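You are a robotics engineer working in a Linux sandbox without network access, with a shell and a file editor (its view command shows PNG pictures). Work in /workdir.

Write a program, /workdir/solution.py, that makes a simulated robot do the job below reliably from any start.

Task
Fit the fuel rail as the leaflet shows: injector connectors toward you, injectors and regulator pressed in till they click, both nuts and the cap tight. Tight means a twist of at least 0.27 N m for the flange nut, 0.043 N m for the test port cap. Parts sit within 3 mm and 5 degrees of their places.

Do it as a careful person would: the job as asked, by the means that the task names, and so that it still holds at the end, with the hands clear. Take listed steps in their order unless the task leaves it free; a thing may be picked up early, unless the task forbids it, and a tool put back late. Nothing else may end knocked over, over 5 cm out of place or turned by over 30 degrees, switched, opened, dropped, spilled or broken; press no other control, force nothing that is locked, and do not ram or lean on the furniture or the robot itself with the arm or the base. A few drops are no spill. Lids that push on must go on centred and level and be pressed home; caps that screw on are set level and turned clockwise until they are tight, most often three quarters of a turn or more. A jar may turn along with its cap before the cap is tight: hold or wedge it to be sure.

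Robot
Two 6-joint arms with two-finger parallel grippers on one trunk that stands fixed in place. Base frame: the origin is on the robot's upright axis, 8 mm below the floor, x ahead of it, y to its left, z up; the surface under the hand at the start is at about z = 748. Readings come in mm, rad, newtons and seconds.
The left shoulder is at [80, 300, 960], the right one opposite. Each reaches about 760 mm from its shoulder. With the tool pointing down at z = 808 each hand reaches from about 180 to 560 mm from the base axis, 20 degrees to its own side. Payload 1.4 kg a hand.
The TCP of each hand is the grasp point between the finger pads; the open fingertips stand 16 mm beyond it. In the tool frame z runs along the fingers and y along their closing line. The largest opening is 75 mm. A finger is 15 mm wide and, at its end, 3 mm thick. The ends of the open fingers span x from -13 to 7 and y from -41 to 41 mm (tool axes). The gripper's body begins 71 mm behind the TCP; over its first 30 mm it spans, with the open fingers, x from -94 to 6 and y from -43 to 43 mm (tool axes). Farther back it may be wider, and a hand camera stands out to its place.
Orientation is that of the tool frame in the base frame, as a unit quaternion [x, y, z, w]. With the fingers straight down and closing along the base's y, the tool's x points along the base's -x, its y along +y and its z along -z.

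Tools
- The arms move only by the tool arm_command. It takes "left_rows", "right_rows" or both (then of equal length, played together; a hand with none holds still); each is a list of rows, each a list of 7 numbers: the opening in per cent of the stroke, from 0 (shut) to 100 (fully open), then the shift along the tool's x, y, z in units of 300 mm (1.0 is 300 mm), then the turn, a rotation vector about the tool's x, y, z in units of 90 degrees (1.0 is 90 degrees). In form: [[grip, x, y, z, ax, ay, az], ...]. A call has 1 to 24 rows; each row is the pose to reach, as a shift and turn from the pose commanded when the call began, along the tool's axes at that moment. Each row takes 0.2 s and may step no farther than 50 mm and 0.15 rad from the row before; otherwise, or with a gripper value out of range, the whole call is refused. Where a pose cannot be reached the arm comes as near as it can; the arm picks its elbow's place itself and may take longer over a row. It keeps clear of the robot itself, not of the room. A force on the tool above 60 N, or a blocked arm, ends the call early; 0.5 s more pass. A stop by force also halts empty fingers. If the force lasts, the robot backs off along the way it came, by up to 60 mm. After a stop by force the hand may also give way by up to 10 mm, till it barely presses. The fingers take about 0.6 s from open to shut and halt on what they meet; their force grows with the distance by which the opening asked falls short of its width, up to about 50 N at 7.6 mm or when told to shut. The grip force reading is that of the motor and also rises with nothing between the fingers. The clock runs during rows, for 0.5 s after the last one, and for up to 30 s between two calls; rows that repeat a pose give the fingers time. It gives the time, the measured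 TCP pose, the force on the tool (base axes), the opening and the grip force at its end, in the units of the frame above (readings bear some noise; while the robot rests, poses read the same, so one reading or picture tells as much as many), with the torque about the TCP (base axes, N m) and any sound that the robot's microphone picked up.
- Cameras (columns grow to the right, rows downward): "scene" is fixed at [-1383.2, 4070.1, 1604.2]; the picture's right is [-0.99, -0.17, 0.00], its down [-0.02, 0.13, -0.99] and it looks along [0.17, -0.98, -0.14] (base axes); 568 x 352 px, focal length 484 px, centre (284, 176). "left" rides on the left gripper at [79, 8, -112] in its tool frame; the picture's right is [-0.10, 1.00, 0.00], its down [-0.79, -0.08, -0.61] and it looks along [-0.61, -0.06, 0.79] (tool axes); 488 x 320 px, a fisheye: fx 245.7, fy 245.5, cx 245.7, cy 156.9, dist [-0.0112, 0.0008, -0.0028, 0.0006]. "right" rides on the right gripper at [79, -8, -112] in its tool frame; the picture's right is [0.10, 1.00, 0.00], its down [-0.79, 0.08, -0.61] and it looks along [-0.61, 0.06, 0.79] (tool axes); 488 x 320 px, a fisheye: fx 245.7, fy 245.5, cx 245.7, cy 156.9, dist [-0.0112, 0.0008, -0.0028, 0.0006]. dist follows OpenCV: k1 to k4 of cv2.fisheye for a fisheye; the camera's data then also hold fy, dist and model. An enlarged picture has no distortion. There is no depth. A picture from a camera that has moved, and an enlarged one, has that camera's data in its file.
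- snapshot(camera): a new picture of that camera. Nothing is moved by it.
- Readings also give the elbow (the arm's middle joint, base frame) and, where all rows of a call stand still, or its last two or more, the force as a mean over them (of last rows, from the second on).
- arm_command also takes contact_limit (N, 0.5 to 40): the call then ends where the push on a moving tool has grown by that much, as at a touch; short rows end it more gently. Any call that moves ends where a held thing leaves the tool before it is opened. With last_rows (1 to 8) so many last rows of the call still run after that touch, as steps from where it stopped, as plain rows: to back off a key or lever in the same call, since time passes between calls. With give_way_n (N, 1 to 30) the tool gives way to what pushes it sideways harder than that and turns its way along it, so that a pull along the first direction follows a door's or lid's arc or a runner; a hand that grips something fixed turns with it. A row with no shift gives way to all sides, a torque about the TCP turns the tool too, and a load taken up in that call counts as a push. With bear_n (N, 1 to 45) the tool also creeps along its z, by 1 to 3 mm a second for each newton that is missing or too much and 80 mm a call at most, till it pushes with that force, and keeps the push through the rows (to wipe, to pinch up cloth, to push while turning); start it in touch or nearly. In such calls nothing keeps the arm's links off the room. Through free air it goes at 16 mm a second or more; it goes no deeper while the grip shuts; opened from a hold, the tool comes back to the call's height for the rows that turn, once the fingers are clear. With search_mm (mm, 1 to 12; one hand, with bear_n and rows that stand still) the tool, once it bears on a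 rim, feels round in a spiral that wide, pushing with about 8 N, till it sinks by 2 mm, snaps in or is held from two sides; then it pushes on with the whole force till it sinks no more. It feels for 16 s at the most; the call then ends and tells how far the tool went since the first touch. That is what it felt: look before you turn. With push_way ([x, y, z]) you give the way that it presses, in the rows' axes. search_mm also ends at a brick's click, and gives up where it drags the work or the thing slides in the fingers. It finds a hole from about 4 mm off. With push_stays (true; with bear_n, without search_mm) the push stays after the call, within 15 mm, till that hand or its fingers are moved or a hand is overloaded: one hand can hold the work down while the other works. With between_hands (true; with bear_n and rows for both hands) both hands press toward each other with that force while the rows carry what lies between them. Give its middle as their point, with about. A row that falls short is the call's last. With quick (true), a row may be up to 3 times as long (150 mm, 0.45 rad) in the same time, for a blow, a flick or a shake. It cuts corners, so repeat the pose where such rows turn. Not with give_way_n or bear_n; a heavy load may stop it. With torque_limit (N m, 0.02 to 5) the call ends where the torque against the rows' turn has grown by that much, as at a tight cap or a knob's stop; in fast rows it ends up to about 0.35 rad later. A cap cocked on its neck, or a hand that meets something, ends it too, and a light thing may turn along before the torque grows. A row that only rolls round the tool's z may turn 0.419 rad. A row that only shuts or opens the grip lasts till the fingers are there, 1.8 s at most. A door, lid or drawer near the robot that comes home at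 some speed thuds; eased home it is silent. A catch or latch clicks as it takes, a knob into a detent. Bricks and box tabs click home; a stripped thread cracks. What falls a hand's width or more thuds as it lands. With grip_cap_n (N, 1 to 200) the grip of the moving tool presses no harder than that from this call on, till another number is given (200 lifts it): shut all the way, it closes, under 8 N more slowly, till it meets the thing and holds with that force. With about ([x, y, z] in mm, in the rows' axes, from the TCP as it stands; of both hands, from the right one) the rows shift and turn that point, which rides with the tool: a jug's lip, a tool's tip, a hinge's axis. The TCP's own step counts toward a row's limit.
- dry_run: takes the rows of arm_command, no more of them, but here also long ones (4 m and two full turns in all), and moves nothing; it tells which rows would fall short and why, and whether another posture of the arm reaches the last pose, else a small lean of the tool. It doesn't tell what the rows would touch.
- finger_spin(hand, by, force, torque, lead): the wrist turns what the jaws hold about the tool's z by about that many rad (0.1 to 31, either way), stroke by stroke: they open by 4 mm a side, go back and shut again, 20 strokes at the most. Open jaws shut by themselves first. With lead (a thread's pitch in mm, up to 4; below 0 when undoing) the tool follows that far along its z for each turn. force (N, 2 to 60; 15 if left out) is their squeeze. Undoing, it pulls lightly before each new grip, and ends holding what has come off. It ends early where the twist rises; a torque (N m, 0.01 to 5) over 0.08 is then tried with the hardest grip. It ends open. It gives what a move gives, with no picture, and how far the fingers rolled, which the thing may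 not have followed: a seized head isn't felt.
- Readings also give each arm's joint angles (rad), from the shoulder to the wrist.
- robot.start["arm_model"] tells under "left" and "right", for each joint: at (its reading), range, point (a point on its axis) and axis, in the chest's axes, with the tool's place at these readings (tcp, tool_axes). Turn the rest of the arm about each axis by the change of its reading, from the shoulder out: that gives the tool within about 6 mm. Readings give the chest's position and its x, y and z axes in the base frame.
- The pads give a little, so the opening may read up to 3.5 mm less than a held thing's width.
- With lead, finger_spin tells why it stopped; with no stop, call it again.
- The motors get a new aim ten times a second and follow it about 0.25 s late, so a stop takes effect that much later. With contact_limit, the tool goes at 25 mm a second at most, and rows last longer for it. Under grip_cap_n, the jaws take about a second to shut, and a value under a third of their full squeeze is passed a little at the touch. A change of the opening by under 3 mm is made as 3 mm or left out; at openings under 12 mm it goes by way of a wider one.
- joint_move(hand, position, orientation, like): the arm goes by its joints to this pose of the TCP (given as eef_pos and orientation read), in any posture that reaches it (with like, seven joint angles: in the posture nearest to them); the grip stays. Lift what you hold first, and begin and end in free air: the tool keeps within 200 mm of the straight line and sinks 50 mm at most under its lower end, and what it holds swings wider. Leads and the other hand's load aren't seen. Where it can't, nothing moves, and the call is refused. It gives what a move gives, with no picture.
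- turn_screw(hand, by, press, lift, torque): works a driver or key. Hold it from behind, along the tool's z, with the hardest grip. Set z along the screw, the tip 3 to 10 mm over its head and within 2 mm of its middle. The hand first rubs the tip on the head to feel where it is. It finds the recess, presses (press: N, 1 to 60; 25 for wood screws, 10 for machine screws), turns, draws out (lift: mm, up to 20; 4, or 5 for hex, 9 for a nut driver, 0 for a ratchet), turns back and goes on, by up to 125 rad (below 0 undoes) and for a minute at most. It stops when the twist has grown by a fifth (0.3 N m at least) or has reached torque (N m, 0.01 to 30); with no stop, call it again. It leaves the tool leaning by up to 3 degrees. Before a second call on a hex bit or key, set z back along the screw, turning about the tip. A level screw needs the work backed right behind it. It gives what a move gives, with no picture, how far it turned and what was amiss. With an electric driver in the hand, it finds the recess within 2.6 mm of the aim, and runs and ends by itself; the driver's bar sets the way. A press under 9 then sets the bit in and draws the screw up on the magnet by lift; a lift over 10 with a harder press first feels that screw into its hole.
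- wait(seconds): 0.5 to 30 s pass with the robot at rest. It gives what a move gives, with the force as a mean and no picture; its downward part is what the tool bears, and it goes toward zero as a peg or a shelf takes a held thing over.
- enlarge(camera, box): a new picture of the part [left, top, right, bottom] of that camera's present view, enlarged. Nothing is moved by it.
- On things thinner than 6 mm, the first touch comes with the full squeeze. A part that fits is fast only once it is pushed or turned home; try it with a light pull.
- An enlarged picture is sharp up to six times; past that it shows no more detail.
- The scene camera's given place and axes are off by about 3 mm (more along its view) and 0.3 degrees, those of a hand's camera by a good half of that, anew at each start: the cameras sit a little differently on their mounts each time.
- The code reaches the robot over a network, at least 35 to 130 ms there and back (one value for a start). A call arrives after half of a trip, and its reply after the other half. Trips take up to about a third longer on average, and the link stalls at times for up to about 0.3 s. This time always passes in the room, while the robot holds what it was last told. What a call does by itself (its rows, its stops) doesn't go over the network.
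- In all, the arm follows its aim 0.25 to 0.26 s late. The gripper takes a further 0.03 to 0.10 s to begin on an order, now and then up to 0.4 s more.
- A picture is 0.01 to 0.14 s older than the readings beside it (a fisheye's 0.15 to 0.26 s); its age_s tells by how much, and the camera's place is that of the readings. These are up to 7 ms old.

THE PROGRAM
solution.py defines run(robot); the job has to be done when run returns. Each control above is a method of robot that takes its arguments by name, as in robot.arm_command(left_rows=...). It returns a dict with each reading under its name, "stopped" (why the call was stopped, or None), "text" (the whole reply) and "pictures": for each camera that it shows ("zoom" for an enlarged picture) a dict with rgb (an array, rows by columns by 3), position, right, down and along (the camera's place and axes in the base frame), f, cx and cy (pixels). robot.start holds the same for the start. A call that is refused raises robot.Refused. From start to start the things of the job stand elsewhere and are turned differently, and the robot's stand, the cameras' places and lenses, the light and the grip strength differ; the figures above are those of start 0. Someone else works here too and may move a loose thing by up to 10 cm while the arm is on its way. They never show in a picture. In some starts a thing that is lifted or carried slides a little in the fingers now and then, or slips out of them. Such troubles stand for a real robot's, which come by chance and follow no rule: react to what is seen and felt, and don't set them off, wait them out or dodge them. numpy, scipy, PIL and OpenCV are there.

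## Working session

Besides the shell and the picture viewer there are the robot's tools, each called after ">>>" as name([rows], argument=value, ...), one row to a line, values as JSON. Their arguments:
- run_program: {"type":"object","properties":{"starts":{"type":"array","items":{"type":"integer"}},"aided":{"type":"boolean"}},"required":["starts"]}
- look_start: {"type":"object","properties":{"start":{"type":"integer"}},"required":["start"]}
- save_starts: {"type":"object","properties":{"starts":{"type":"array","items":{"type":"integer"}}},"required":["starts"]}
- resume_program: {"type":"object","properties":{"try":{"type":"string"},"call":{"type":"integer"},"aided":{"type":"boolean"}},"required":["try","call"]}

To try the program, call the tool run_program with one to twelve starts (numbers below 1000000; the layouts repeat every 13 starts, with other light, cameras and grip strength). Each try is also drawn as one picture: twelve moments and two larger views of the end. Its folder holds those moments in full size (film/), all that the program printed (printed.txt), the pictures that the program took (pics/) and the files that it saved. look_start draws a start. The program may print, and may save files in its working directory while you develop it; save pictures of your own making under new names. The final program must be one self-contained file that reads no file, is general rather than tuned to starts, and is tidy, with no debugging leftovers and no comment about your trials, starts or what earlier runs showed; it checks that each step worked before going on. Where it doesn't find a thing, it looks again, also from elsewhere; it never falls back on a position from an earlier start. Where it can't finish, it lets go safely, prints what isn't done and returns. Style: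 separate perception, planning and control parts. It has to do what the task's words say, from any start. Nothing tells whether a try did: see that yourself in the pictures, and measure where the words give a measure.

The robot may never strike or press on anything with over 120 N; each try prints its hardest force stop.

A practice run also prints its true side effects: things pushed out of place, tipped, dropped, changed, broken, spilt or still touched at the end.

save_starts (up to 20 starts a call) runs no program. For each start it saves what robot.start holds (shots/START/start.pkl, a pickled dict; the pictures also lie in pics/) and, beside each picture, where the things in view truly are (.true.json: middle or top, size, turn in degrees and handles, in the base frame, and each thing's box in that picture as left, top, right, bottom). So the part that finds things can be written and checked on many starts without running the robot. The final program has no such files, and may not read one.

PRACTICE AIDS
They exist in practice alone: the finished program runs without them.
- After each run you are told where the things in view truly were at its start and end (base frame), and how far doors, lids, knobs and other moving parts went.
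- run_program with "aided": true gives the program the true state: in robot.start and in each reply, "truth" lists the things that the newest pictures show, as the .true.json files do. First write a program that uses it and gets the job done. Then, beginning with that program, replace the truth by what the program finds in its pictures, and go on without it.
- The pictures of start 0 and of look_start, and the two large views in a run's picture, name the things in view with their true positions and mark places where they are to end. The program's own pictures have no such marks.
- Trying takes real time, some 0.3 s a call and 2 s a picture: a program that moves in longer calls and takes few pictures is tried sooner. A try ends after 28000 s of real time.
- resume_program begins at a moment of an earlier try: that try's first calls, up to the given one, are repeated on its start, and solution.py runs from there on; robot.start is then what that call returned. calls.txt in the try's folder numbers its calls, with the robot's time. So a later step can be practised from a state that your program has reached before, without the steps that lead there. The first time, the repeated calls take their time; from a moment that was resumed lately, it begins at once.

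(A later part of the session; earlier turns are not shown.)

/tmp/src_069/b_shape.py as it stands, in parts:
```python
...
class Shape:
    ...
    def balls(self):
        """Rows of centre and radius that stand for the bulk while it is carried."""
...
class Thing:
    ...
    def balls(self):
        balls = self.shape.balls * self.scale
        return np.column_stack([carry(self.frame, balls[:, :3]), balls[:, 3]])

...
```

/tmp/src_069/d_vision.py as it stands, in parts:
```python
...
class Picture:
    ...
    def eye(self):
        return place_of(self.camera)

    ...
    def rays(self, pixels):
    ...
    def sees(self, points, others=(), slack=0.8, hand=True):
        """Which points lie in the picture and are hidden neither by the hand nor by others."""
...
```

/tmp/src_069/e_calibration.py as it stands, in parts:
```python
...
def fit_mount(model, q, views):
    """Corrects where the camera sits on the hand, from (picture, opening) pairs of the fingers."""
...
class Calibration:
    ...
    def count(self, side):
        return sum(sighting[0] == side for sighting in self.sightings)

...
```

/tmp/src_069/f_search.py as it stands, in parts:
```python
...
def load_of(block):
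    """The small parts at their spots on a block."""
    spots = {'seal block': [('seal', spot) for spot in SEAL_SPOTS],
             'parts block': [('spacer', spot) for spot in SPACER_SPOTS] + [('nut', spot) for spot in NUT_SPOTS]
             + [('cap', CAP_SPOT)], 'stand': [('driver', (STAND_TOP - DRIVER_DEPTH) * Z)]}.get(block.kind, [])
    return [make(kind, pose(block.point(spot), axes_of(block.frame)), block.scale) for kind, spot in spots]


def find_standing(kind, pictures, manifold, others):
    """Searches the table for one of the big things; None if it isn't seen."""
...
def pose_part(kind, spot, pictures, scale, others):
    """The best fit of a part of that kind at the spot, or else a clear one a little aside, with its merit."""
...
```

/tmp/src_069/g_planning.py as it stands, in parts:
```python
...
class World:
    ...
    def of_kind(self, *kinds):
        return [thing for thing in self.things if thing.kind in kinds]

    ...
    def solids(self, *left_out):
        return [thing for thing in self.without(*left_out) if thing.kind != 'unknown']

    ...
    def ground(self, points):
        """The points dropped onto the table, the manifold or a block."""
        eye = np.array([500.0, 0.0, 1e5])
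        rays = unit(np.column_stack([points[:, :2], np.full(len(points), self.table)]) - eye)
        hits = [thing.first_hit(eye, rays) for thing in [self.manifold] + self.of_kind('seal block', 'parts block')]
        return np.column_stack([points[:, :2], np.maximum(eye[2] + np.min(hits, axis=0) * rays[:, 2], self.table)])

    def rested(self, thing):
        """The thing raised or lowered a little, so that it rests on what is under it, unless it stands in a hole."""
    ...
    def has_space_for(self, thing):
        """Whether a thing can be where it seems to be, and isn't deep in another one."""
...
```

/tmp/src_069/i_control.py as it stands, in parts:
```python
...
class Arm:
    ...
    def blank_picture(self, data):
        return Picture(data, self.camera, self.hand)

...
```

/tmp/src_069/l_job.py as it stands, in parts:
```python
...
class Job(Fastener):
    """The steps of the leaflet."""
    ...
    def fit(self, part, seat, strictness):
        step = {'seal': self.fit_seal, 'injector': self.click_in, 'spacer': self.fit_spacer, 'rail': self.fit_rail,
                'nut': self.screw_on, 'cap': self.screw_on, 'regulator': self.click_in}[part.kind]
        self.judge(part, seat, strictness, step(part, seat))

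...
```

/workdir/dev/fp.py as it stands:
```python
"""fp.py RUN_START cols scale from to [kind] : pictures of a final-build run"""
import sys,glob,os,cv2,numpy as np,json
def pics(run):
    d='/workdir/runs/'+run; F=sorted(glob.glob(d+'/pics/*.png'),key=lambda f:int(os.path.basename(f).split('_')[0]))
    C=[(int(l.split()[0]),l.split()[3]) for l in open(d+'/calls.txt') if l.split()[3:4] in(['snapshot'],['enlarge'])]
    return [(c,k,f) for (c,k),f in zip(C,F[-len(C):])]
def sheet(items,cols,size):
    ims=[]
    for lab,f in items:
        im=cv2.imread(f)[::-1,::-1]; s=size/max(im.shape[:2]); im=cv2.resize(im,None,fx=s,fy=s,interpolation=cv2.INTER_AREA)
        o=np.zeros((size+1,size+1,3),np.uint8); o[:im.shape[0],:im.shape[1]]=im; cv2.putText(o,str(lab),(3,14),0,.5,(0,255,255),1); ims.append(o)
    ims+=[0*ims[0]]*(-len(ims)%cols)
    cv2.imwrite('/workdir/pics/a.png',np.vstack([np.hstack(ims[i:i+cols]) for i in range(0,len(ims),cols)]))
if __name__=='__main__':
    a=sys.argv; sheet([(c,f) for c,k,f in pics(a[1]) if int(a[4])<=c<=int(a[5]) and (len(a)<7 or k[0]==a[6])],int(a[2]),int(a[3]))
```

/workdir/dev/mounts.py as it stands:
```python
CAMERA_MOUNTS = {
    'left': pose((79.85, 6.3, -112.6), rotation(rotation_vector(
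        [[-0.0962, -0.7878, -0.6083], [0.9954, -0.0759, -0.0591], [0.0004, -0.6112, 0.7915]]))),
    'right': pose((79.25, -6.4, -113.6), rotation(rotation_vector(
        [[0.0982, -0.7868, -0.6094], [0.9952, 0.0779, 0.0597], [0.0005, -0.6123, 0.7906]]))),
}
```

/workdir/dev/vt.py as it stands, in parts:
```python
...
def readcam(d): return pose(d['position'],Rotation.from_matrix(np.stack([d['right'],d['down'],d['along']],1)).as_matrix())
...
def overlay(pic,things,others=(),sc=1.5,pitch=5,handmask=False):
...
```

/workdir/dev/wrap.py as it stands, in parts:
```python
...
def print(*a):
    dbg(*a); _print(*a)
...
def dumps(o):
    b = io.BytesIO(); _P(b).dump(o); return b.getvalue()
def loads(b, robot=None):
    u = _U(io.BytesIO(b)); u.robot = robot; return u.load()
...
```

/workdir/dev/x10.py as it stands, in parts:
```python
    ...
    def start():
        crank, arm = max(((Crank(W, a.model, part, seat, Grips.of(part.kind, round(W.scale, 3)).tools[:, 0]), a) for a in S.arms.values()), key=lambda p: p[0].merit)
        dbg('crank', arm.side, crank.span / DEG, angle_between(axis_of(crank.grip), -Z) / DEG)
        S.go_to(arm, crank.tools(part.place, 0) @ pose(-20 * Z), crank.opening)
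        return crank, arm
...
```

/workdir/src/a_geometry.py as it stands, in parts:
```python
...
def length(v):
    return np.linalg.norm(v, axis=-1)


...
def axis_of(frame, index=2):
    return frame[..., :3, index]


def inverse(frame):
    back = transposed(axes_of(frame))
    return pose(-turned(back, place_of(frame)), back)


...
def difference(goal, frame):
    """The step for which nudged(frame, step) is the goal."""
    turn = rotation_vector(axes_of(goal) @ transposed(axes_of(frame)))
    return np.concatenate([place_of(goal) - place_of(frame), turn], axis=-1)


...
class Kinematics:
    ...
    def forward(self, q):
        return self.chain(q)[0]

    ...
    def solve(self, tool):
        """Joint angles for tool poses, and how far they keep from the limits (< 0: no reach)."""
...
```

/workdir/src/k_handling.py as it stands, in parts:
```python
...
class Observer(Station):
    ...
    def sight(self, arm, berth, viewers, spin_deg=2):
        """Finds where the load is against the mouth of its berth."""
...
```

```bash
cd /workdir && python3 - <<'E'
import sys; sys.path.insert(0,'dev')
from fp import *
P=pics('070_start155')
print(len(P))
print([(c,k[0],os.path.basename(f)[:-4]) for c,k,f in P[:70]])
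print([(c,k[0],os.path.basename(f)[:-4]) for c,k,f in P if c>1000])
f=[f for c,k,f in P if c>=1210][0]; print(open(f[:-4]+'.json').read())
E
cat src/e_calibration.py; grep -n "def look" -A28 src/i_control.py; grep -n "def _read" -A22 src/i_control.py
```

```text
446
[(5, 'e', '007_zoom'), (7, 'e', '009_zoom'), (9, 'e', '011_zoom'), (10, 's', '012_left'), (12, 's', '015_left'), (13, 'e', '016_zoom'), (16, 's', '020_left'), (17, 'e', '021_zoom'), (20, 's', '025_left'), (21, 'e', '026_zoom'), (23, 's', '029_left'), (24, 'e', '030_zoom'), (27, 's', '034_left'), (28, 'e', '035_zoom'), (30, 's', '037_left'), (31, 'e', '038_zoom'), (33, 's', '041_left'), (34, 'e', '042_zoom'), (38, 'e', '048_zoom'), (40, 'e', '050_zoom'), (42, 'e', '052_zoom'), (43, 's', '053_right'), (45, 's', '056_right'), (46, 'e', '057_zoom'), (49, 's', '061_right'), (50, 'e', '062_zoom'), (52, 's', '065_right'), (53, 'e', '066_zoom'), (56, 's', '070_right'), (57, 'e', '071_zoom'), (60, 's', '075_right'), (61, 'e', '076_zoom'), (63, 's', '079_right'), (64, 'e', '080_zoom'), (66, 's', '082_right'), (67, 'e', '083_zoom'), (70, 's', '087_right'), (73, 's', '091_left'), (76, 's', '095_right'), (80, 's', '100_left'), (82, 's', '103_left'), (85, 's', '107_right'), (87, 's', '109_right'), (91, 's', '114_left'), (95, 's', '119_right'), (98, 's', '123_right'), (103, 's', '129_left'), (104, 'e', '130_zoom'), (107, 'e', '134_zoom'), (110, 'e', '138_zoom'), (112, 'e', '140_zoom'), (114, 'e', '142_zoom'), (116, 'e', '145_zoom'), (119, 'e', '148_zoom'), (122, 'e', '152_zoom'), (125, 'e', '155_zoom'), (128, 'e', '159_zoom'), (132, 'e', '164_zoom'), (136, 's', '168_right'), (139, 's', '172_left'), (142, 's', '175_right'), (145, 's', '178_left'), (148, 's', '182_left'), (152, 's', '186_right'), (155, 's', '190_left'), (157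, 's', '192_left'), (160, 's', '195_right'), (162, 's', '198_right'), (164, 's', '200_right'), (168, 's', '204_left')]
[(1002, 's', '1068_left'), (1004, 's', '1070_left'), (1007, 's', '1074_left'), (1009, 's', '1076_left'), (1011, 's', '1078_left'), (1014, 's', '1081_left'), (1018, 's', '1085_right'), (1020, 's', '1087_right'), (1024, 's', '1091_right'), (1028, 's', '1095_left'), (1031, 's', '1098_left'), (1035, 's', '1102_left'), (1039, 's', '1106_right'), (1042, 's', '1109_right'), (1045, 's', '1112_left'), (1049, 's', '1117_right'), (1052, 's', '1120_right'), (1056, 's', '1124_left'), (1058, 's', '1126_left'), (1062, 's', '1130_left'), (1064, 's', '1132_left'), (1067, 's', '1135_left'), (1070, 's', '1138_left'), (1073, 's', '1141_left'), (1075, 's', '1143_left'), (1078, 's', '1146_right'), (1080, 's', '1148_right'), (1084, 's', '1152_left'), (1088, 's', '1156_right'), (1090, 's', '1158_right'), (1092, 's', '1160_right'), (1094, 's', '1163_right'), (1096, 's', '1165_right'), (1098, 's', '1167_right'), (1100, 's', '1169_right'), (1104, 's', '1173_left'), (1107, 's', '1176_right'), (1110, 's', '1179_right'), (1112, 's', '1181_right'), (1114, 's', '1183_right'), (1117, 's', '1186_left'), (1119, 's', '1188_left'), (1122, 's', '1191_right'), (1126, 's', '1195_left'), (1131, 's', '1200_right'), (1133, 's', '1202_right'), (1137, 's', '1206_right'), (1139, 's', '1209_right'), (1143, 's', '1213_left'), (1146, 's', '1216_left'), (1150, 's', '1220_right'), (1154, 's', '1224_right'), (1157, 's', '1227_right'), (1160, 's', '1230_left'), (1162, 's', '1232_left'), (1165, 's', '1235_right'), (1169, 's', '1239_left'), (1171, 's', '1241_left'), (1173, 's', '1243_left'), (1176, 's', '1246_left'), (1180, 's', '1250_right'), (1185, 's', '1255_left'), (1187, 's', '1257_left'), (1191, 's', '1262_right'),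 (1193, 's', '1264_right'), (1196, 's', '1267_right'), (1199, 's', '1270_right'), (1203, 's', '1274_right'), (1207, 's', '1278_left'), (1210, 'e', '1281_zoom'), (1213, 'e', '1284_zoom'), (1215, 'e', '1286_zoom'), (1218, 'e', '1289_zoom'), (1222, 'e', '1293_zoom'), (1226, 'e', '1297_zoom'), (1228, 'e', '1299_zoom'), (1230, 's', '1301_left'), (1233, 's', '1304_right'), (1236, 's', '1308_left'), (1239, 's', '1311_left'), (1242, 's', '1314_left'), (1246, 's', '1318_right'), (1249, 's', '1321_left'), (1252, 's', '1324_left'), (1256, 's', '1328_right'), (1261, 's', '1333_left'), (1264, 's', '1336_right'), (1267, 's', '1339_left'), (1269, 's', '1341_left'), (1272, 's', '1344_left'), (1275, 's', '1347_left'), (1279, 's', '1351_right'), (1282, 's', '1354_right'), (1285, 's', '1357_right'), (1288, 's', '1360_left'), (1291, 's', '1364_right'), (1294, 's', '1367_right'), (1297, 'e', '1370_zoom'), (1300, 'e', '1373_zoom')]
{"position": [469.1, -293.4, 975.7], "right": [0.9294, -0.3672, 0.0371], "down": [-0.3486, -0.8405, 0.4148], "along": [-0.1212, -0.3984, -0.9091], "f": 1334.7, "cx": 248.1, "cy": 769.0, "age_s": 0.241}
class ArmModel:
    """Where one arm's fingers and camera truly are for given joint readings.

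    Its errors are six joint offsets, a shift of the base and a small step of the tool.
    The readings are about right in position at the posture in which the arm starts.
    What is left over at the place of work is a local shift, found from close pictures.
    """

    PRIOR = np.r_[[1.6 * DEG] * 6, [6.0] * 3, [2.0] * 3, [0.2 * DEG] * 3]
    JOINT_NOISE = np.array([0.05, 0.06, 0.06, 0.07, 0.09, 0.09]) * DEG

    def __init__(self, kinematics, start, mount):
        self.kinematics, self.start, self.mount, self.local = kinematics, start, mount, ORIGIN
        self.set_errors(np.zeros(len(self.PRIOR)))

    def set_errors(self, errors):
        self.errors, self.offsets = errors, errors[:6]
        read, true = (place_of(self.kinematics.forward(self.start + offsets)) for offsets in (0, self.offsets))
        self.shift = errors[6:9] + read - true
        self.flange = nudged(np.eye(4), errors[9:])

    def tool(self, q):
        return shifted(self.kinematics.forward(q + self.offsets), self.shift + self.local) @ self.flange

    def camera(self, q):
        return self.tool(q) @ self.mount

    def solve(self, tool):
        """The joint readings at true tool poses, and their margin to the arm's limits."""
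        q, margin = self.kinematics.solve(shifted(tool @ inverse(self.flange), -self.shift - self.local))
        q = q - self.offsets
        limits = self.kinematics.LIMITS
        room = np.minimum(q - limits[:, 0], limits[:, 1] - q).min(axis=-1)
        return q, np.minimum(margin, room)

    def doubt(self, q, point):
        """Covariance of the pose of a thing at point, seen from the hand, due to the joints' play."""
        jacobian = self.kinematics.jacobian(q + self.offsets)
        at_tool = jacobian @ np.diag(self.JOINT_NOISE ** 2) @ jacobian.T + spread(0.3, 0.03)
        return spread_at(at_tool, point - place_of(self.tool(q)))


def fit_mount(model, q, views):
    """Corrects where the camera sits on the hand, from (picture, opening) pairs of the fingers."""
    seen = model.tool(q)
    for picture, _ in views:
        picture.hand, picture.camera = None, model.camera(q)
    for step, count, stride in ((0.55, 13, 3), (0.3, 10, 1), (0.2, 8, 1), (0.08, 5, 1)):
        ticks = step * np.arange(-count, count + 1)
        shifts = np.stack(np.meshgrid(ticks, ticks, ticks), axis=-1).reshape(-1, 3)
        traces = [EdgeTrace(picture, Thing('fingers', finger_edges(opening), seen), (), 6 * stride)
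                  for picture, opening in views]
        scores = sum(trace.shift_scores(shifts, stride) for trace in traces) / sum(len(t.rows) for t in traces)
        seen = shifted(seen, shifts[scores.argmax()])
    dbg('mount', scores.max())  #dev
    if scores.max() > 0.55:
        model.mount = inverse(seen) @ model.camera(q)
    return scores.max() > 0.55


def find_manifold(picture):
    """Searches the whole table for the manifold; None if it isn't in the picture."""
    places, starts = level_grid((380, -350), (700, 220), 7, 740), []
    for scale in (0.88, 0.99):
        for yaw in np.arange(-24, 25, 4) * DEG:
            guess = make('manifold', pose(axes=rot(2, yaw)), scale)
            scores = sweep(guess, [picture], places, 6, tile=200, samples=120)
            starts += [(scores[i], guess.at(shifted(guess.frame, places[i])))
                       for i in summits(places, scores, 25, 2)]
    starts.sort(key=lambda start: -start[0])
    fits = [fit_edges(start, [picture], spread(20, 4), blurs=(4, 3, 2, 1.5, 1, 0.7)) for _, start in starts[:8]]
    best = max(fits, key=lambda fit: fit.match * min(1, fit.count / 400))
    return best if best.match > 0.5 and best.count > 400 else None


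class Calibration:
    """Finds both arms' errors, and the manifold's pose and size, from sightings of the manifold."""

    def __init__(self, models):
        self.models, self.sightings, self.manifold = models, [], None

    def count(self, side):
        return sum(sighting[0] == side for sighting in self.sightings)

    def sight(self, side, q, pictures):
        """Matches the manifold to the pictures of one stance, the widest first."""
        model, count = self.models[side], self.count(side)
        if count == 0:
            found = find_manifold(pictures[0])
            starts, doubt = ([found.thing] if found else []), spread(10, 2)
        else:
            looseness = max(1 / count ** 1.5, 0.1)
            doubt = spread_at(spread(15 * looseness, 2.5 * looseness), self.manifold.place - pictures[0].eye)
            starts = [self.manifold] + slide_onto_edges(self.manifold, pictures[0], 45 * looseness, keep=2)
            rough = [fit_edges(start, pictures[:1], doubt, blurs=(3, 2, 1.5, 1, 0.7), expected=self.manifold.frame)
                     for start in starts]
            starts = [max(rough, key=lambda fit: fit.match).thing]
        for start in starts:
            fit = fit_edges(start, pictures, 4 * doubt, blurs=(2, 1.5, 1, 1))
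            if fit.match > 0.42 and fit.count > 300:
                covariance = 4 * np.linalg.inv(fit.information) + model.doubt(q, fit.thing.place)
                axes = np.kron(np.eye(2), axes_of(pictures[0].camera))
                weight = np.linalg.cholesky(np.linalg.inv(axes.T @ covariance @ axes)).T
                seen = inverse(pictures[0].camera) @ fit.thing.frame
                self.sightings.append((side, q, pose(place_of(seen) / fit.thing.scale, axes_of(seen)), weight))
                self.manifold = self.manifold or fit.thing
                self._adjust()

    def _apply(self, unknowns):
        for index, model in enumerate(self.models.values()):
            model.set_errors(unknowns[5 + 15 * index:20 + 15 * index] * model.PRIOR)
        self.manifold = make('manifold', pose(unknowns[:3], rot(2, unknowns[3] * DEG)), unknowns[4] / 100)

    def _misses(self, unknowns):
        self._apply(unknowns)
        misses = [unknowns[5:], [(unknowns[2] - 740) / 15, (unknowns[4] - 94) / 8]]
        for side, model in self.models.items():
            if self.count(side):
                _, q, seen, weight = map(np.array, zip(*[s for s in self.sightings if s[0] == side]))
                expected = inverse(model.camera(q)) @ self.manifold.frame
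                miss = turned(weight, difference(pose(place_of(seen) * self.manifold.scale, axes_of(seen)), expected))
                misses.append((miss / (1 + dot(miss, miss)[:, None] / 40) ** 0.25).ravel())
        return np.concatenate(misses)

    def _adjust(self):
        manifold = self.manifold
        start = np.r_[manifold.place, heading(axis_of(manifold.frame, 0)) / DEG, 100 * manifold.scale,
                      np.concatenate([model.errors / model.PRIOR for model in self.models.values()])]
        self._apply(least_squares(self._misses, start, method='lm', max_nfev=600).x)
248:    def look(self, points=None, margin=6.0):
249-        """A picture of all that the camera sees, or one enlarged on the points with a margin in mm."""
250-        if points is None:
251-            return self.blank_picture(self.robot.snapshot(camera=self.side)['pictures'][self.side])
252-        view = self.blank_picture(self.lens)
253-        pixels = np.clip(view.project(points), 0, view.size)
254-        low, high = pixels.min(axis=0), pixels.max(axis=0)
255-        half = (high - low) / 2 + margin * view.focal / length(points - view.eye).min()
256-        half = np.minimum(np.maximum(half.max(), 38), view.size / 2)
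257-        middle = np.clip((low + high) / 2, half, view.size - half)
258-        box = [int(round(value)) for value in (*(middle - half), *(middle + half))]
259-        return self.blank_picture(self.robot.enlarge(camera=self.side, box=box)['pictures']['zoom'])
78:    def _read(self, reply):
79-        side, sign = self.side, self.kinematics.sign
80-        angles = reply[side + '_joint angles']
81-        q = np.array([-sign * angles[0], angles[1], angles[3] - np.pi / 2, angles[4],
82-                      sign * (angles[5] - np.pi / 2), -sign * angles[6]])
83-        read = pose(reply[side + '_eef_pos'], Rotation.from_quat(reply[side + '_orientation']).as_matrix())
84-        system = np.vstack([np.eye(6), self.kinematics.jacobian(q)]) / self.READING_NOISE[:, None]
85-        misses = np.r_[np.zeros(6), difference(read, self.kinematics.forward(q))] / self.READING_NOISE
86-        self.reading = q + np.linalg.lstsq(system, misses, rcond=None)[0]
87-        self.q = np.clip(self.reading if self.column is None else self.column,
88-                         self.reading - self.PLAY, self.reading + self.PLAY)
89-        self.column = self.q[0]
90-        self.width = reply[side + '_width']
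91-        self.force = np.array(reply.get(side + '_mean force', reply[side + '_force']))
92-        self.torque = np.array(reply[side + '_wrist_torque'])
93-
94-    @property
95-    def tool(self):
96-        return self.model.tool(self.q)
97-
98-    @property
99-    def intended_tool(self):
100-        return self.model.tool(self.intended)
```

>>> save_starts(starts=[155])

```text
shots/155: start.pkl, pics/000_scene.true.json, pics/000_right.true.json, pics/000_left.true.json
```

```bash
cd /workdir && sed -n 40,77p src/i_control.py; grep -n "def blank_picture" -A8 src/i_control.py; grep -n "def hand(" -A8 src/i_control.py; cat dev/vt.py; grep -n "def rested" -A30 src/g_planning.py;  grep -n "def has_space_for" -A14 src/g_planning.py; grep -n "def ground" -A14 src/g_planning.py; grep -n "def nut_shape" -A16 src/c_things.py
```

```text
class Arm:
    """Moves one arm to true poses in spite of its soft joints and their friction.

    Each joint trails its command by a dead band, on the side given by its last motion;
    the command leads by as much.  The upright joint also has play that its reading doesn't show.
    Rows count from the robot's last command, which isn't told: a Kalman filter keeps track of it,
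    and of how far the joints droop in the present posture.
    """

    DEAD_BAND = np.array([0.06, 0.29, 0.14, 0.48, 0.45, 0.48]) * DEG
    PLAY = np.array([0.16, 0, 0, 0, 0, 0]) * DEG
    REVERSALS = np.array([[0.1], [0.35]]) * DEG    # travel after which a joint is led, and surely trails
    DROOP = np.array([0.03, 0.07, 0.07, 0.15, 0.3, 0.2]) * DEG
    READING_NOISE = np.r_[[0.0005] * 6, [0.15] * 3, [0.0008] * 3]

    def __init__(self, robot, side):
        self.robot, self.side, self.kinematics = robot, side, Kinematics(side)
        self.lens, self.column = robot.start['pictures'][side], None
        self._read(robot.start)
        camera = pose(self.lens['position'], rotation(rotation_vector(
            np.column_stack([self.lens[axis] for axis in ('right', 'down', 'along')]))))
        self.model = ArmModel(self.kinematics, self.q, inverse(self.kinematics.forward(self.q)) @ camera)
        self.asked, self.load, self.leaning = FULL_OPENING, None, False
        self._lose_command()

    def _lose_command(self):
        self.command, self.doubt = self.kinematics.forward(self.reading), block_diag(spread(4, 1), np.diag(self.DROOP ** 2))
        self.pushing, self.droop = np.zeros(6), np.zeros(6)
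        self.relax()

    def relax(self):
        """Lets the next rows begin from where the arm is, with no push."""
        self.intended, self.called, self.ways = self.q, self.q, np.zeros((2, 6))

    def follow(self, share):
        """Lets the next push count from that share of the way by which the hand has given."""
        self.intended = self.intended + share * (self.q - self.intended)

245:    def blank_picture(self, data):
246-        return Picture(data, self.camera, self.hand)
247-
248-    def look(self, points=None, margin=6.0):
249-        """A picture of all that the camera sees, or one enlarged on the points with a margin in mm."""
250-        if points is None:
251-            return self.blank_picture(self.robot.snapshot(camera=self.side)['pictures'][self.side])
252-        view = self.blank_picture(self.lens)
253-        pixels = np.clip(view.project(points), 0, view.size)
107:    def hand(self):
108-        return Thing('hand', hand_shape(round(self.width)), self.tool)
109-
110-    @property
111-    def held(self):
112-        """The part in the hand, where it is now."""
113-        return self.load.part.at(self.tool @ self.load.frame)
114-
115-    def shortfall(self, point=ORIGIN):
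import pickle,glob,sys,os,time
for f in sorted(glob.glob('/workdir/src/[a-z]_*.py')): exec(compile(open(f).read(),f,'exec'))
exec(open('/workdir/dev/mounts.py').read())
np.set_printoptions(precision=2,suppress=True,linewidth=170)
def loadlog(n): return pickle.load(open(glob.glob(f'/workdir/runs/{n}*/log.pkl')[0],'rb'))
def sheet(ims,cols,sc=1,labels=None,name='a',flip=False):
    out=[]
    for k,im in enumerate(ims):
        im=im[...,::-1] if im.ndim==3 else np.dstack([im]*3)
        if flip: im=im[::-1,::-1]
        im=cv2.resize(np.ascontiguousarray(im),None,fx=sc,fy=sc,interpolation=cv2.INTER_AREA if sc<1 else cv2.INTER_CUBIC)
        if labels is not None: cv2.putText(im,str(labels[k]),(3,14),0,.5,(0,255,255),1)
        out.append(im)
    H=max(i.shape[0] for i in out); W=max(i.shape[1] for i in out); rows=-(-len(out)//cols); M=np.zeros((rows*H,cols*W,3),np.uint8)
    for k,i in enumerate(out): M[k//cols*H:k//cols*H+i.shape[0],k%cols*W:k%cols*W+i.shape[1]]=i
    cv2.imwrite(f'/workdir/pics/{name}.png',M)
def readcam(d): return pose(d['position'],Rotation.from_matrix(np.stack([d['right'],d['down'],d['along']],1)).as_matrix())
def readtool(st,side): return pose(st[side+'_eef_pos'],Rotation.from_quat(st[side+'_orientation']).as_matrix())
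def overlay(pic,things,others=(),sc=1.5,pitch=5,handmask=False):
    im=cv2.resize(pic.rgb,None,fx=sc,fy=sc,interpolation=cv2.INTER_CUBIC)
    for t in things:
        tr=EdgeTrace(pic,t,[o for o in (*things,*others) if o is not t],pitch)
        for u,v in tr.pixels: cv2.circle(im,(int(((u+.5)*sc-.5)*16),int(((v+.5)*sc-.5)*16)),12,(255,0,0),-1,cv2.LINE_AA,4)
    if handmask:
        g=np.stack(np.meshgrid(np.arange(im.shape[1]),np.arange(im.shape[0])),-1).reshape(-1,2)
        m=np.isfinite(pic.hand.first_hit(pic.eye,pic.rays((g+.5)/sc-.5))).reshape(im.shape[:2]).astype(np.uint8)
        im[m!=cv2.erode(m,np.ones((2,2)))]=(0,255,0)
    return im

def run(robot): pass
_p0=print
exec(open('/workdir/dev/wrap.py').read())
print=_p0
def dbg(*a): print(*a)
def checkpoint(*a): pass
class Run:
    def __init__(s,n):
        s.dir=glob.glob(f'/workdir/runs/{n}'+('' if n.endswith('/') else '*'))[0]; s.log,N=pickle.load(open(s.dir+'/log.pkl','rb')); s.notes=[loads(b) for b in N]; s.by={e['call']:e for e in s.log}
    def rgb(s,call):
        F=sorted(glob.glob(s.dir+'/pics/*.png'),key=lambda f:int(os.path.basename(f).split('_')[0])); C=[e['call'] for e in s.log if e['name'] in('snapshot','enlarge')]
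        return cv2.imread(F[C.index(call)-len(C)])[...,::-1].copy()
    def fill(s,p):
        if getattr(p,'call',None) is not None: p.rgb=s.rgb(p.call)
        return p
    def tagged(s,tag): return [n for n in s.notes if n['tag']==tag]
    def state(s,c=None):
        C=sorted(int(re.findall(r'state_(\d+)',f)[0]) for f in glob.glob(s.dir+'/state_*'))
        return loads(open(f'{s.dir}/state_{C[-1] if c is None else c}.pkl','rb').read())
    def truth(s,upto=10**9):
        T=[]
        for e in s.log:
            if e['call']>upto: break
            for t in e['reply'].get('truth') or []:
                T=[u for u in T if not(u['name']==t['name'] and length(np.subtract(u['centre'],t['centre']))<8)]+[t]
        return T
def survey(n):
    R=Run(('020' if n<2 else '021')+f'_start{n}/'); S=R.state()
    P=[R.fill(p) for p in S.pictures()]
    return R,S,P
def crop(p,c,half=45,out=120):
    u=p.project(np.array(c,float)); h=half*p.focal[0]/length(c-p.eye)
    A=np.array([[out/2/h,0,out/2-u[0]*out/2/h],[0,out/2/h,out/2-u[1]*out/2/h]])
    return cv2.warpAffine(p.rgb,A,(out,out),flags=cv2.INTER_CUBIC)
NAMES={'injector seal':'seal','fuel rail':'rail','rail spacer':'spacer','green injector':'injector','flange nut':'nut','pressure regulator':'regulator','test port cap':'cap','injector block':'seal block','rail parts block':'parts block','leaflet':'leaflet','nut driver stand':'driver'}
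def allpics(R,S,upto=10**9):
    out=[]; last={}
    for e in R.log:
        if 'left_joint angles' in e['reply']: last=e['reply']
        if e['name']=='snapshot' and e['call']<=upto:
            arm=S.arms[e['kw']['camera']]; arm.column=None; arm._read(last); d=dict(e['reply']['pictures'][arm.side]); d['rgb']=R.rgb(e['call']); out.append(arm.blank_picture(d))
    return out
61:    def rested(self, thing):
62-        """The thing raised or lowered a little, so that it rests on what is under it, unless it stands in a hole."""
63-        if thing.kind in ('injector', 'regulator', 'driver') and axis_of(thing.frame)[2] > 0.94:
64-            return thing
65-        points = thing.point(thing.shape.edges[thing.shape.edges[:, 8] == 0, :3])
66-        heights = points[:, 2] - self.ground(points)[:, 2]
67-        lowest = heights[heights > -9].min(initial=10)
68-        return thing.at(shifted(thing.frame, -lowest * (lowest < 10) * Z))
69-
70-    def has_space_for(self, thing):
71-        """Whether a thing can be where it seems to be, and isn't deep in another one."""
72-        holes = [block.point(INJECTOR_HOLES) for block in self.of_kind('seal block')]
73-        holes += [block.point([REGULATOR_HOLE]) for block in self.of_kind('parts block')]
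74-        holes += [stand.place for stand in self.of_kind('stand')] + [self.manifold.point(seats) for seats in SEATS.values()]
75-        housed = length((np.vstack(holes) - thing.place)[:, :2]).min() < 6
76-        parts = self.of_kind(thing.kind) if housed else self.of_kind(*SEATS)
77-        return (self.clearance(thing.balls(), parts if housed else self.solids()) > -9
78-                and all(part.distance(thing.middle[None])[0] > 3 for part in parts))
79-
80-    def wariness(self, tools):
81-        """A cost for tool poses like those in which something has gone wrong."""
82-        costs = np.zeros(tools.shape[:-2])
83-        for tool, cost in self.mishaps:
84-            miss = difference(tools, tool)
85-            costs += cost * (length(miss[..., :3]) < 70) * (length(miss[..., 3:]) < 20 * DEG)
86-        return costs
87-
88-    def clearance(self, balls, things, horizon=25.0):
89-        """The least gap between each set of balls (..., n, 4) and the table, the trunk or the things."""
90-        flat = balls.reshape(-1, 4)
91-        if len(flat) > 40000:
70:    def has_space_for(self, thing):
71-        """Whether a thing can be where it seems to be, and isn't deep in another one."""
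72-        holes = [block.point(INJECTOR_HOLES) for block in self.of_kind('seal block')]
73-        holes += [block.point([REGULATOR_HOLE]) for block in self.of_kind('parts block')]
74-        holes += [stand.place for stand in self.of_kind('stand')] + [self.manifold.point(seats) for seats in SEATS.values()]
75-        housed = length((np.vstack(holes) - thing.place)[:, :2]).min() < 6
76-        parts = self.of_kind(thing.kind) if housed else self.of_kind(*SEATS)
77-        return (self.clearance(thing.balls(), parts if housed else self.solids()) > -9
78-                and all(part.distance(thing.middle[None])[0] > 3 for part in parts))
79-
80-    def wariness(self, tools):
81-        """A cost for tool poses like those in which something has gone wrong."""
82-        costs = np.zeros(tools.shape[:-2])
83-        for tool, cost in self.mishaps:
84-            miss = difference(tools, tool)
54:    def ground(self, points):
55-        """The points dropped onto the table, the manifold or a block."""
56-        eye = np.array([500.0, 0.0, 1e5])
57-        rays = unit(np.column_stack([points[:, :2], np.full(len(points), self.table)]) - eye)
58-        hits = [thing.first_hit(eye, rays) for thing in [self.manifold] + self.of_kind('seal block', 'parts block')]
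59-        return np.column_stack([points[:, :2], np.maximum(eye[2] + np.min(hits, axis=0) * rays[:, 2], self.table)])
60-
61-    def rested(self, thing):
62-        """The thing raised or lowered a little, so that it rests on what is under it, unless it stands in a hole."""
63-        if thing.kind in ('injector', 'regulator', 'driver') and axis_of(thing.frame)[2] > 0.94:
64-            return thing
65-        points = thing.point(thing.shape.edges[thing.shape.edges[:, 8] == 0, :3])
66-        heights = points[:, 2] - self.ground(points)[:, 2]
67-        lowest = heights[heights > -9].min(initial=10)
68-        return thing.at(shifted(thing.frame, -lowest * (lowest < 10) * Z))
94:def nut_shape():
95-    """Its flats face along y and at every 60 degrees from there."""
96-    shape = Shape()
97-    shape.lathe(ORIGIN, Z, [(4.6, 0, ''), (9.3, 0, 'o'), (9.3, 1.6, 'o'), (7, 2.5, ''), (4.6, 2.5, '')])
98-    shape.circle(NUT_HEIGHT * Z, Z, 4.6)
99-    corners = np.array([(8.1 * np.cos(k), 8.1 * np.sin(k), 0) for k in np.arange(6) * np.pi / 3])
100-    shape.hull(np.vstack([corners + 1.6 * Z, corners + NUT_HEIGHT * Z]))
101-    shape.loop(corners + NUT_HEIGHT * Z)
102-    for corner in corners:
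103-        shape.line(corner + 2.5 * Z, corner + NUT_HEIGHT * Z)
104-    shape.rod(ORIGIN, Z, 9.3, 0, 1.6)
105-    shape.rod(ORIGIN, Z, 7, 1.6, NUT_HEIGHT)
106-    return shape
107-
108-
109-def regulator_shape():
110-    shape = Shape()
```

```bash
cd /workdir && cat > dev/recon.py <<'E'
"""recon.py RUN START : rebuilds calibration and world of a final-build run from its pictures -> /tmp/recon_START.pkl"""
exec(open('/workdir/dev/vt.py').read())
import json
sys.path.insert(0,'/workdir/dev'); import fp
class Rob: pass
def frames(run,start):
    rob=Rob(); rob.start=pickle.load(open(f'/workdir/shots/{start}/start.pkl','rb')); S=Job(rob)
    given={k:a.model.mount.copy() for k,a in S.arms.items()}; out=[]
    for c,k,f in fp.pics(run):
        d=json.load(open(f[:-4]+'.json')); cam=readcam(d); name=os.path.basename(f)[:-4].split('_')[1]
        opts={}
        for side,a in S.arms.items():
            q,m=a.kinematics.solve(cam@inverse(given[side]))
            if m>-0.05 and length(difference(a.kinematics.forward(q)@given[side],cam)[:3])<1: opts[side]=q
        if name!='zoom': opts={name:opts[name]} if name in opts else {}
        out.append((c,k,f,d,opts))
    for a in S.arms.values(): a.robot=None
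    return S,out
def pic(S,fr,side,width=75):
    c,k,f,d,opts=fr; a=S.arms[side]; a.q=opts[side]; a.width=width
    return a.blank_picture(dict(d,rgb=cv2.imread(f)[...,::-1].copy(),call=c))
if sys.argv[0].endswith('recon.py'):
    S,F=frames(sys.argv[1],sys.argv[2]); i=0; side='left'; album=[]
    for side in ('left','right'):
        a=S.arms[side]; print(fit_mount(a.model,F[i][4][side],[(pic(S,F[i+k],side),w) for k,w in enumerate((14,40,74.9))])); i+=3
        while F[i][1]=='snapshot' and side in F[i][4]:
            P=[pic(S,F[i],side)]; album.append((F[i],side)); i+=1
            if F[i][1]=='enlarge' and F[i][0]==F[i-1][0]+1: P.append(pic(S,F[i],side)); i+=1
            S.calibration.sight(side,a.q,P); print(side,S.calibration.count(side))
    while F[i][1]=='snapshot':
        side=list(F[i][4])[0]; album.append((F[i],side)); i+=1
    w=S.world; w.manifold=S.calibration.manifold; w.things=[]
    P=[pic(S,f,s) for f,s in album]
    for kind in ('seal block','parts block','stand','leaflet'):
        t=find_standing(kind,P,w.manifold,[w.manifold]+w.of_kind('seal block','parts block'))
        if t: w.things+=[t,*load_of(t)]
    open(f'/tmp/recon_{sys.argv[2]}.pkl','wb').write(dumps((S,F)))
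    for t in w.things: print(t.kind,t.place)
E
time python3 dev/recon.py 070_start155 155 2>&1 | tail -40
```

```text
mount 0.81758296
True
left 1
left 2
left 3
left 4
left 5
left 6
left 7
left 8
mount 0.7960891
True
right 1
right 2
right 3
right 4
right 5
right 6
right 7
right 8
right 8
seal block [0.6  0.36 0.58 0.46 0.48 0.43 0.35 0.42 0.35 0.36]
parts block [0.38 0.3  0.49 0.26 0.25 0.49 0.31 0.38 0.28 0.26]
stand [0.4  0.27 0.4  0.3  0.32 0.4  0.28 0.4  0.3  0.31]
leaflet [0.46 0.41 0.39 0.43 0.42 0.41 0.36 0.43 0.38 0.45 0.43 0.3  0.46 0.44 0.35]
seal block [472.91 266.06 736.68]
seal [375.95 294.12 764.15]
seal [438.38 299.63 764.39]
seal [500.82 305.14 764.63]
seal [563.25 310.65 764.88]
parts block [ 524.67 -312.44  731.84]
spacer [ 427.59 -289.48  753.13]
spacer [ 489.87 -282.46  752.79]
nut [ 435.13 -356.42  753.16]
nut [ 497.41 -349.4   752.82]
cap [ 564.5  -342.33  752.46]
stand [ 520.26 -465.72  737.23]
driver [ 520.25 -465.72  745.72]
leaflet [770.54  56.14 739.53]
real	0m32.863s
user	0m41.665s
sys	0m0.432s
```

```bash
cd /workdir && cat > /tmp/t1.py <<'E'
exec(open('/workdir/dev/recon.py').read())
S,F=loads(open('/tmp/recon_155.pkl','rb').read()); w=S.world
w.things=[t for t in w.things if t.kind not in('seal','spacer','nut')]
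by={f[0]:f for f in F}
for c in (1210,1213,1215,1218): print(c,list(by[c][4]))
def centre(P):
    A=np.zeros((3,3)); b=np.zeros(3)
    for p in P:
        r=p.rays(p.size/2.); M=np.eye(3)-np.outer(r,r); A+=M; b+=M@p.eye
    x=np.linalg.solve(A,b); return x,[length(np.cross(p.rays(p.size/2.),x-p.eye)) for p in P]
import itertools
best=min(([pic(S,by[c],s) for c,s in zip((1210,1213,1215,1218),ss)] for ss in itertools.product(*[list(by[c][4]) for c in (1210,1213,1215,1218)])),key=lambda P:sum(centre(P)[1]))
spot,e=centre(best); print(spot,e); ims=[]
for n in (1,2,3,4):
    P=best[:n]; fit,merit=pose_part('nut',spot,P,w.scale,w.solids())
    shown=np.mean([p.sees(fit.thing.balls()[:,:3],w.solids()) for p in P])
    print(n,'merit %.2f match %.2f'%(merit,fit.match),fit.count,shown,w.has_space_for(w.rested(fit.thing)),fit.thing.place,axis_of(fit.thing.frame))
    ims+=[overlay(p,[fit.thing],sc=1) for p in best]
sheet(ims[4:8]+ims[12:],4,0.75,flip=True)
E
time python3 /tmp/t1.py
```

```text
1210 ['right']
1213 ['right']
1215 ['right']
1218 ['right']
[ 471.48 -314.69  738.1 ] [np.float64(4.947792839429685), np.float64(0.7026980199186373), np.float64(3.698452344140219), np.float64(1.7029645289557742)]
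round []
1 merit 0.48 match 0.55 44 0.04 True [ 476.75 -318.91  746.12] [-0.91  0.31 -0.27]
round []
2 merit 0.48 match 0.48 77 0.0 False [ 474.46 -307.62  744.72] [-0.62 -0.78 -0.03]
round []
3 merit 0.00 match 0.00 0 0.0 True [ 468.48 -311.69  748.49] [ 0.  0. -1.]
round []
4 merit 0.47 match 0.47 177 0.0 False [ 471.93 -307.36  743.54] [-0.58 -0.81 -0.04]
real	0m2.406s
user	0m2.473s
sys	0m0.112s
```

View /workdir/pics/a.png

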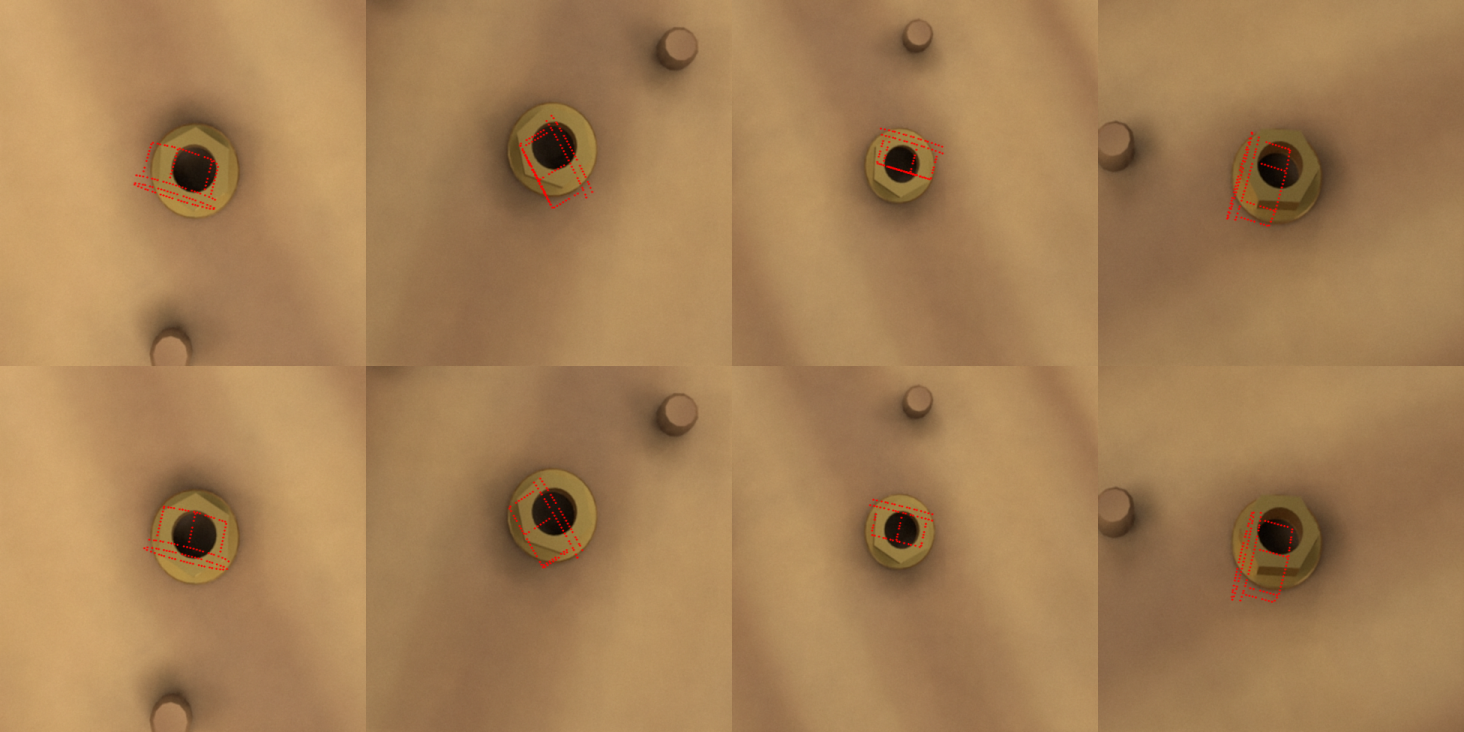

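```bash
cd /workdir && cat > /tmp/t2.py <<'E'
exec(open('/workdir/dev/recon.py').read())
S,F=loads(open('/tmp/recon_155.pkl','rb').read()); w=S.world
w.things=[t for t in w.things if t.kind not in('seal','spacer','nut')]
by={f[0]:f for f in F}
best=[pic(S,by[c],'right') for c in (1210,1213,1215,1218)]
A=np.zeros((3,3)); b=np.zeros(3); R=[]
for p in best:
    u=np.argwhere(p.rgb.max(-1)<70)[:,::-1]; u=u[length(u-244)<70].mean(0); r=p.rays(u); R.append(r); M=np.eye(3)-np.outer(r,r); A+=M; b+=M@p.eye
x=np.linalg.solve(A,b); print('bore',x,[length(np.cross(r,x-p.eye)) for r,p in zip(R,best)],'ground',w.ground(x[None]),'table',w.table,w.scale, w.of_kind('parts block')[0].scale)
spot=w.ground(x[None])[0]+4*Z; ims=[]
for n in (1,2,3,4):
    P=best[:n]; fit,merit=pose_part('nut',spot,P,w.scale,w.solids())
    shown=np.mean([p.sees(fit.thing.balls()[:,:3],w.solids()) for p in P])
    print(n,'merit %.2f match %.2f'%(merit,fit.match),fit.count,shown,w.has_space_for(w.rested(fit.thing)),fit.thing.place,axis_of(fit.thing.frame))
    ims+=[overlay(p,[fit.thing],sc=1) for p in best]
sheet(ims[4:8]+ims[12:],4,0.75,flip=True)
print([(f[0],f[1][0],''.join(k[0] for k in f[4])) for f in F if 850<f[0]<1004])
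E
time python3 /tmp/t2.py
```

```text
bore [ 468.91 -310.92  766.39] [np.float64(1.5264024164612808), np.float64(1.8930493494713228), np.float64(2.097592389330046), np.float64(0.6915871905656954)] ground [[ 468.91 -310.92  752.93]] table 738.0414007388356 0.9762879035141984 0.9762879035141984
1 merit 0.84 match 0.87 48 0.32 True [ 468.4  -310.42  752.92] [ 0.05  0.06 -1.  ]
2 merit 0.88 match 0.88 171 0.2 True [ 469.48 -309.37  752.72] [ 0.05 -0.04 -1.  ]
3 merit 0.88 match 0.88 72 0.04 True [ 468.36 -312.3   752.1 ] [ 0.06  0.11 -0.99]
4 merit 0.89 match 0.89 83 0.48 True [ 470.23 -309.31  753.61] [ 0.18 -0.11 -0.98]
[(851, 'e', 'r'), (852, 'e', 'r'), (862, 'e', 'r'), (863, 'e', 'r'), (876, 'e', 'r'), (877, 'e', 'r'), (889, 'e', 'lr'), (890, 'e', 'lr'), (892, 'e', 'r'), (894, 'e', 'r'), (896, 'e', 'r'), (898, 'e', 'r'), (900, 's', 'r'), (902, 's', 'r'), (904, 'e', 'r'), (906, 'e', 'r'), (908, 'e', 'r'), (910, 'e', 'r'), (912, 'e', 'r'), (915, 'e', 'r'), (918, 'e', 'r'), (920, 'e', 'r'), (922, 'e', 'r'), (924, 'e', 'r'), (926, 'e', 'r'), (928, 's', 'r'), (931, 's', 'r'), (934, 'e', 'r'), (936, 'e', 'r'), (939, 'e', 'r'), (941, 'e', 'lr'), (943, 's', 'r'), (946, 's', 'r'), (948, 's', 'r'), (950, 'e', 'r'), (952, 'e', 'r'), (955, 's', 'l'), (957, 's', 'l'), (959, 's', 'l'), (961, 's', 'l'), (963, 's', 'l'), (967, 's', 'l'), (971, 's', 'r'), (974, 's', 'r'), (977, 's', 'l'), (979, 's', 'l'), (983, 's', 'r'), (986, 's', 'r'), (989, 's', 'r'), (992, 's', 'l'), (995, 's', 'r'), (998, 's', 'l'), (1000, 's', 'l'), (1002, 's', 'l')]
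real	0m3.213s
user	0m3.283s
sys	0m0.088s
```

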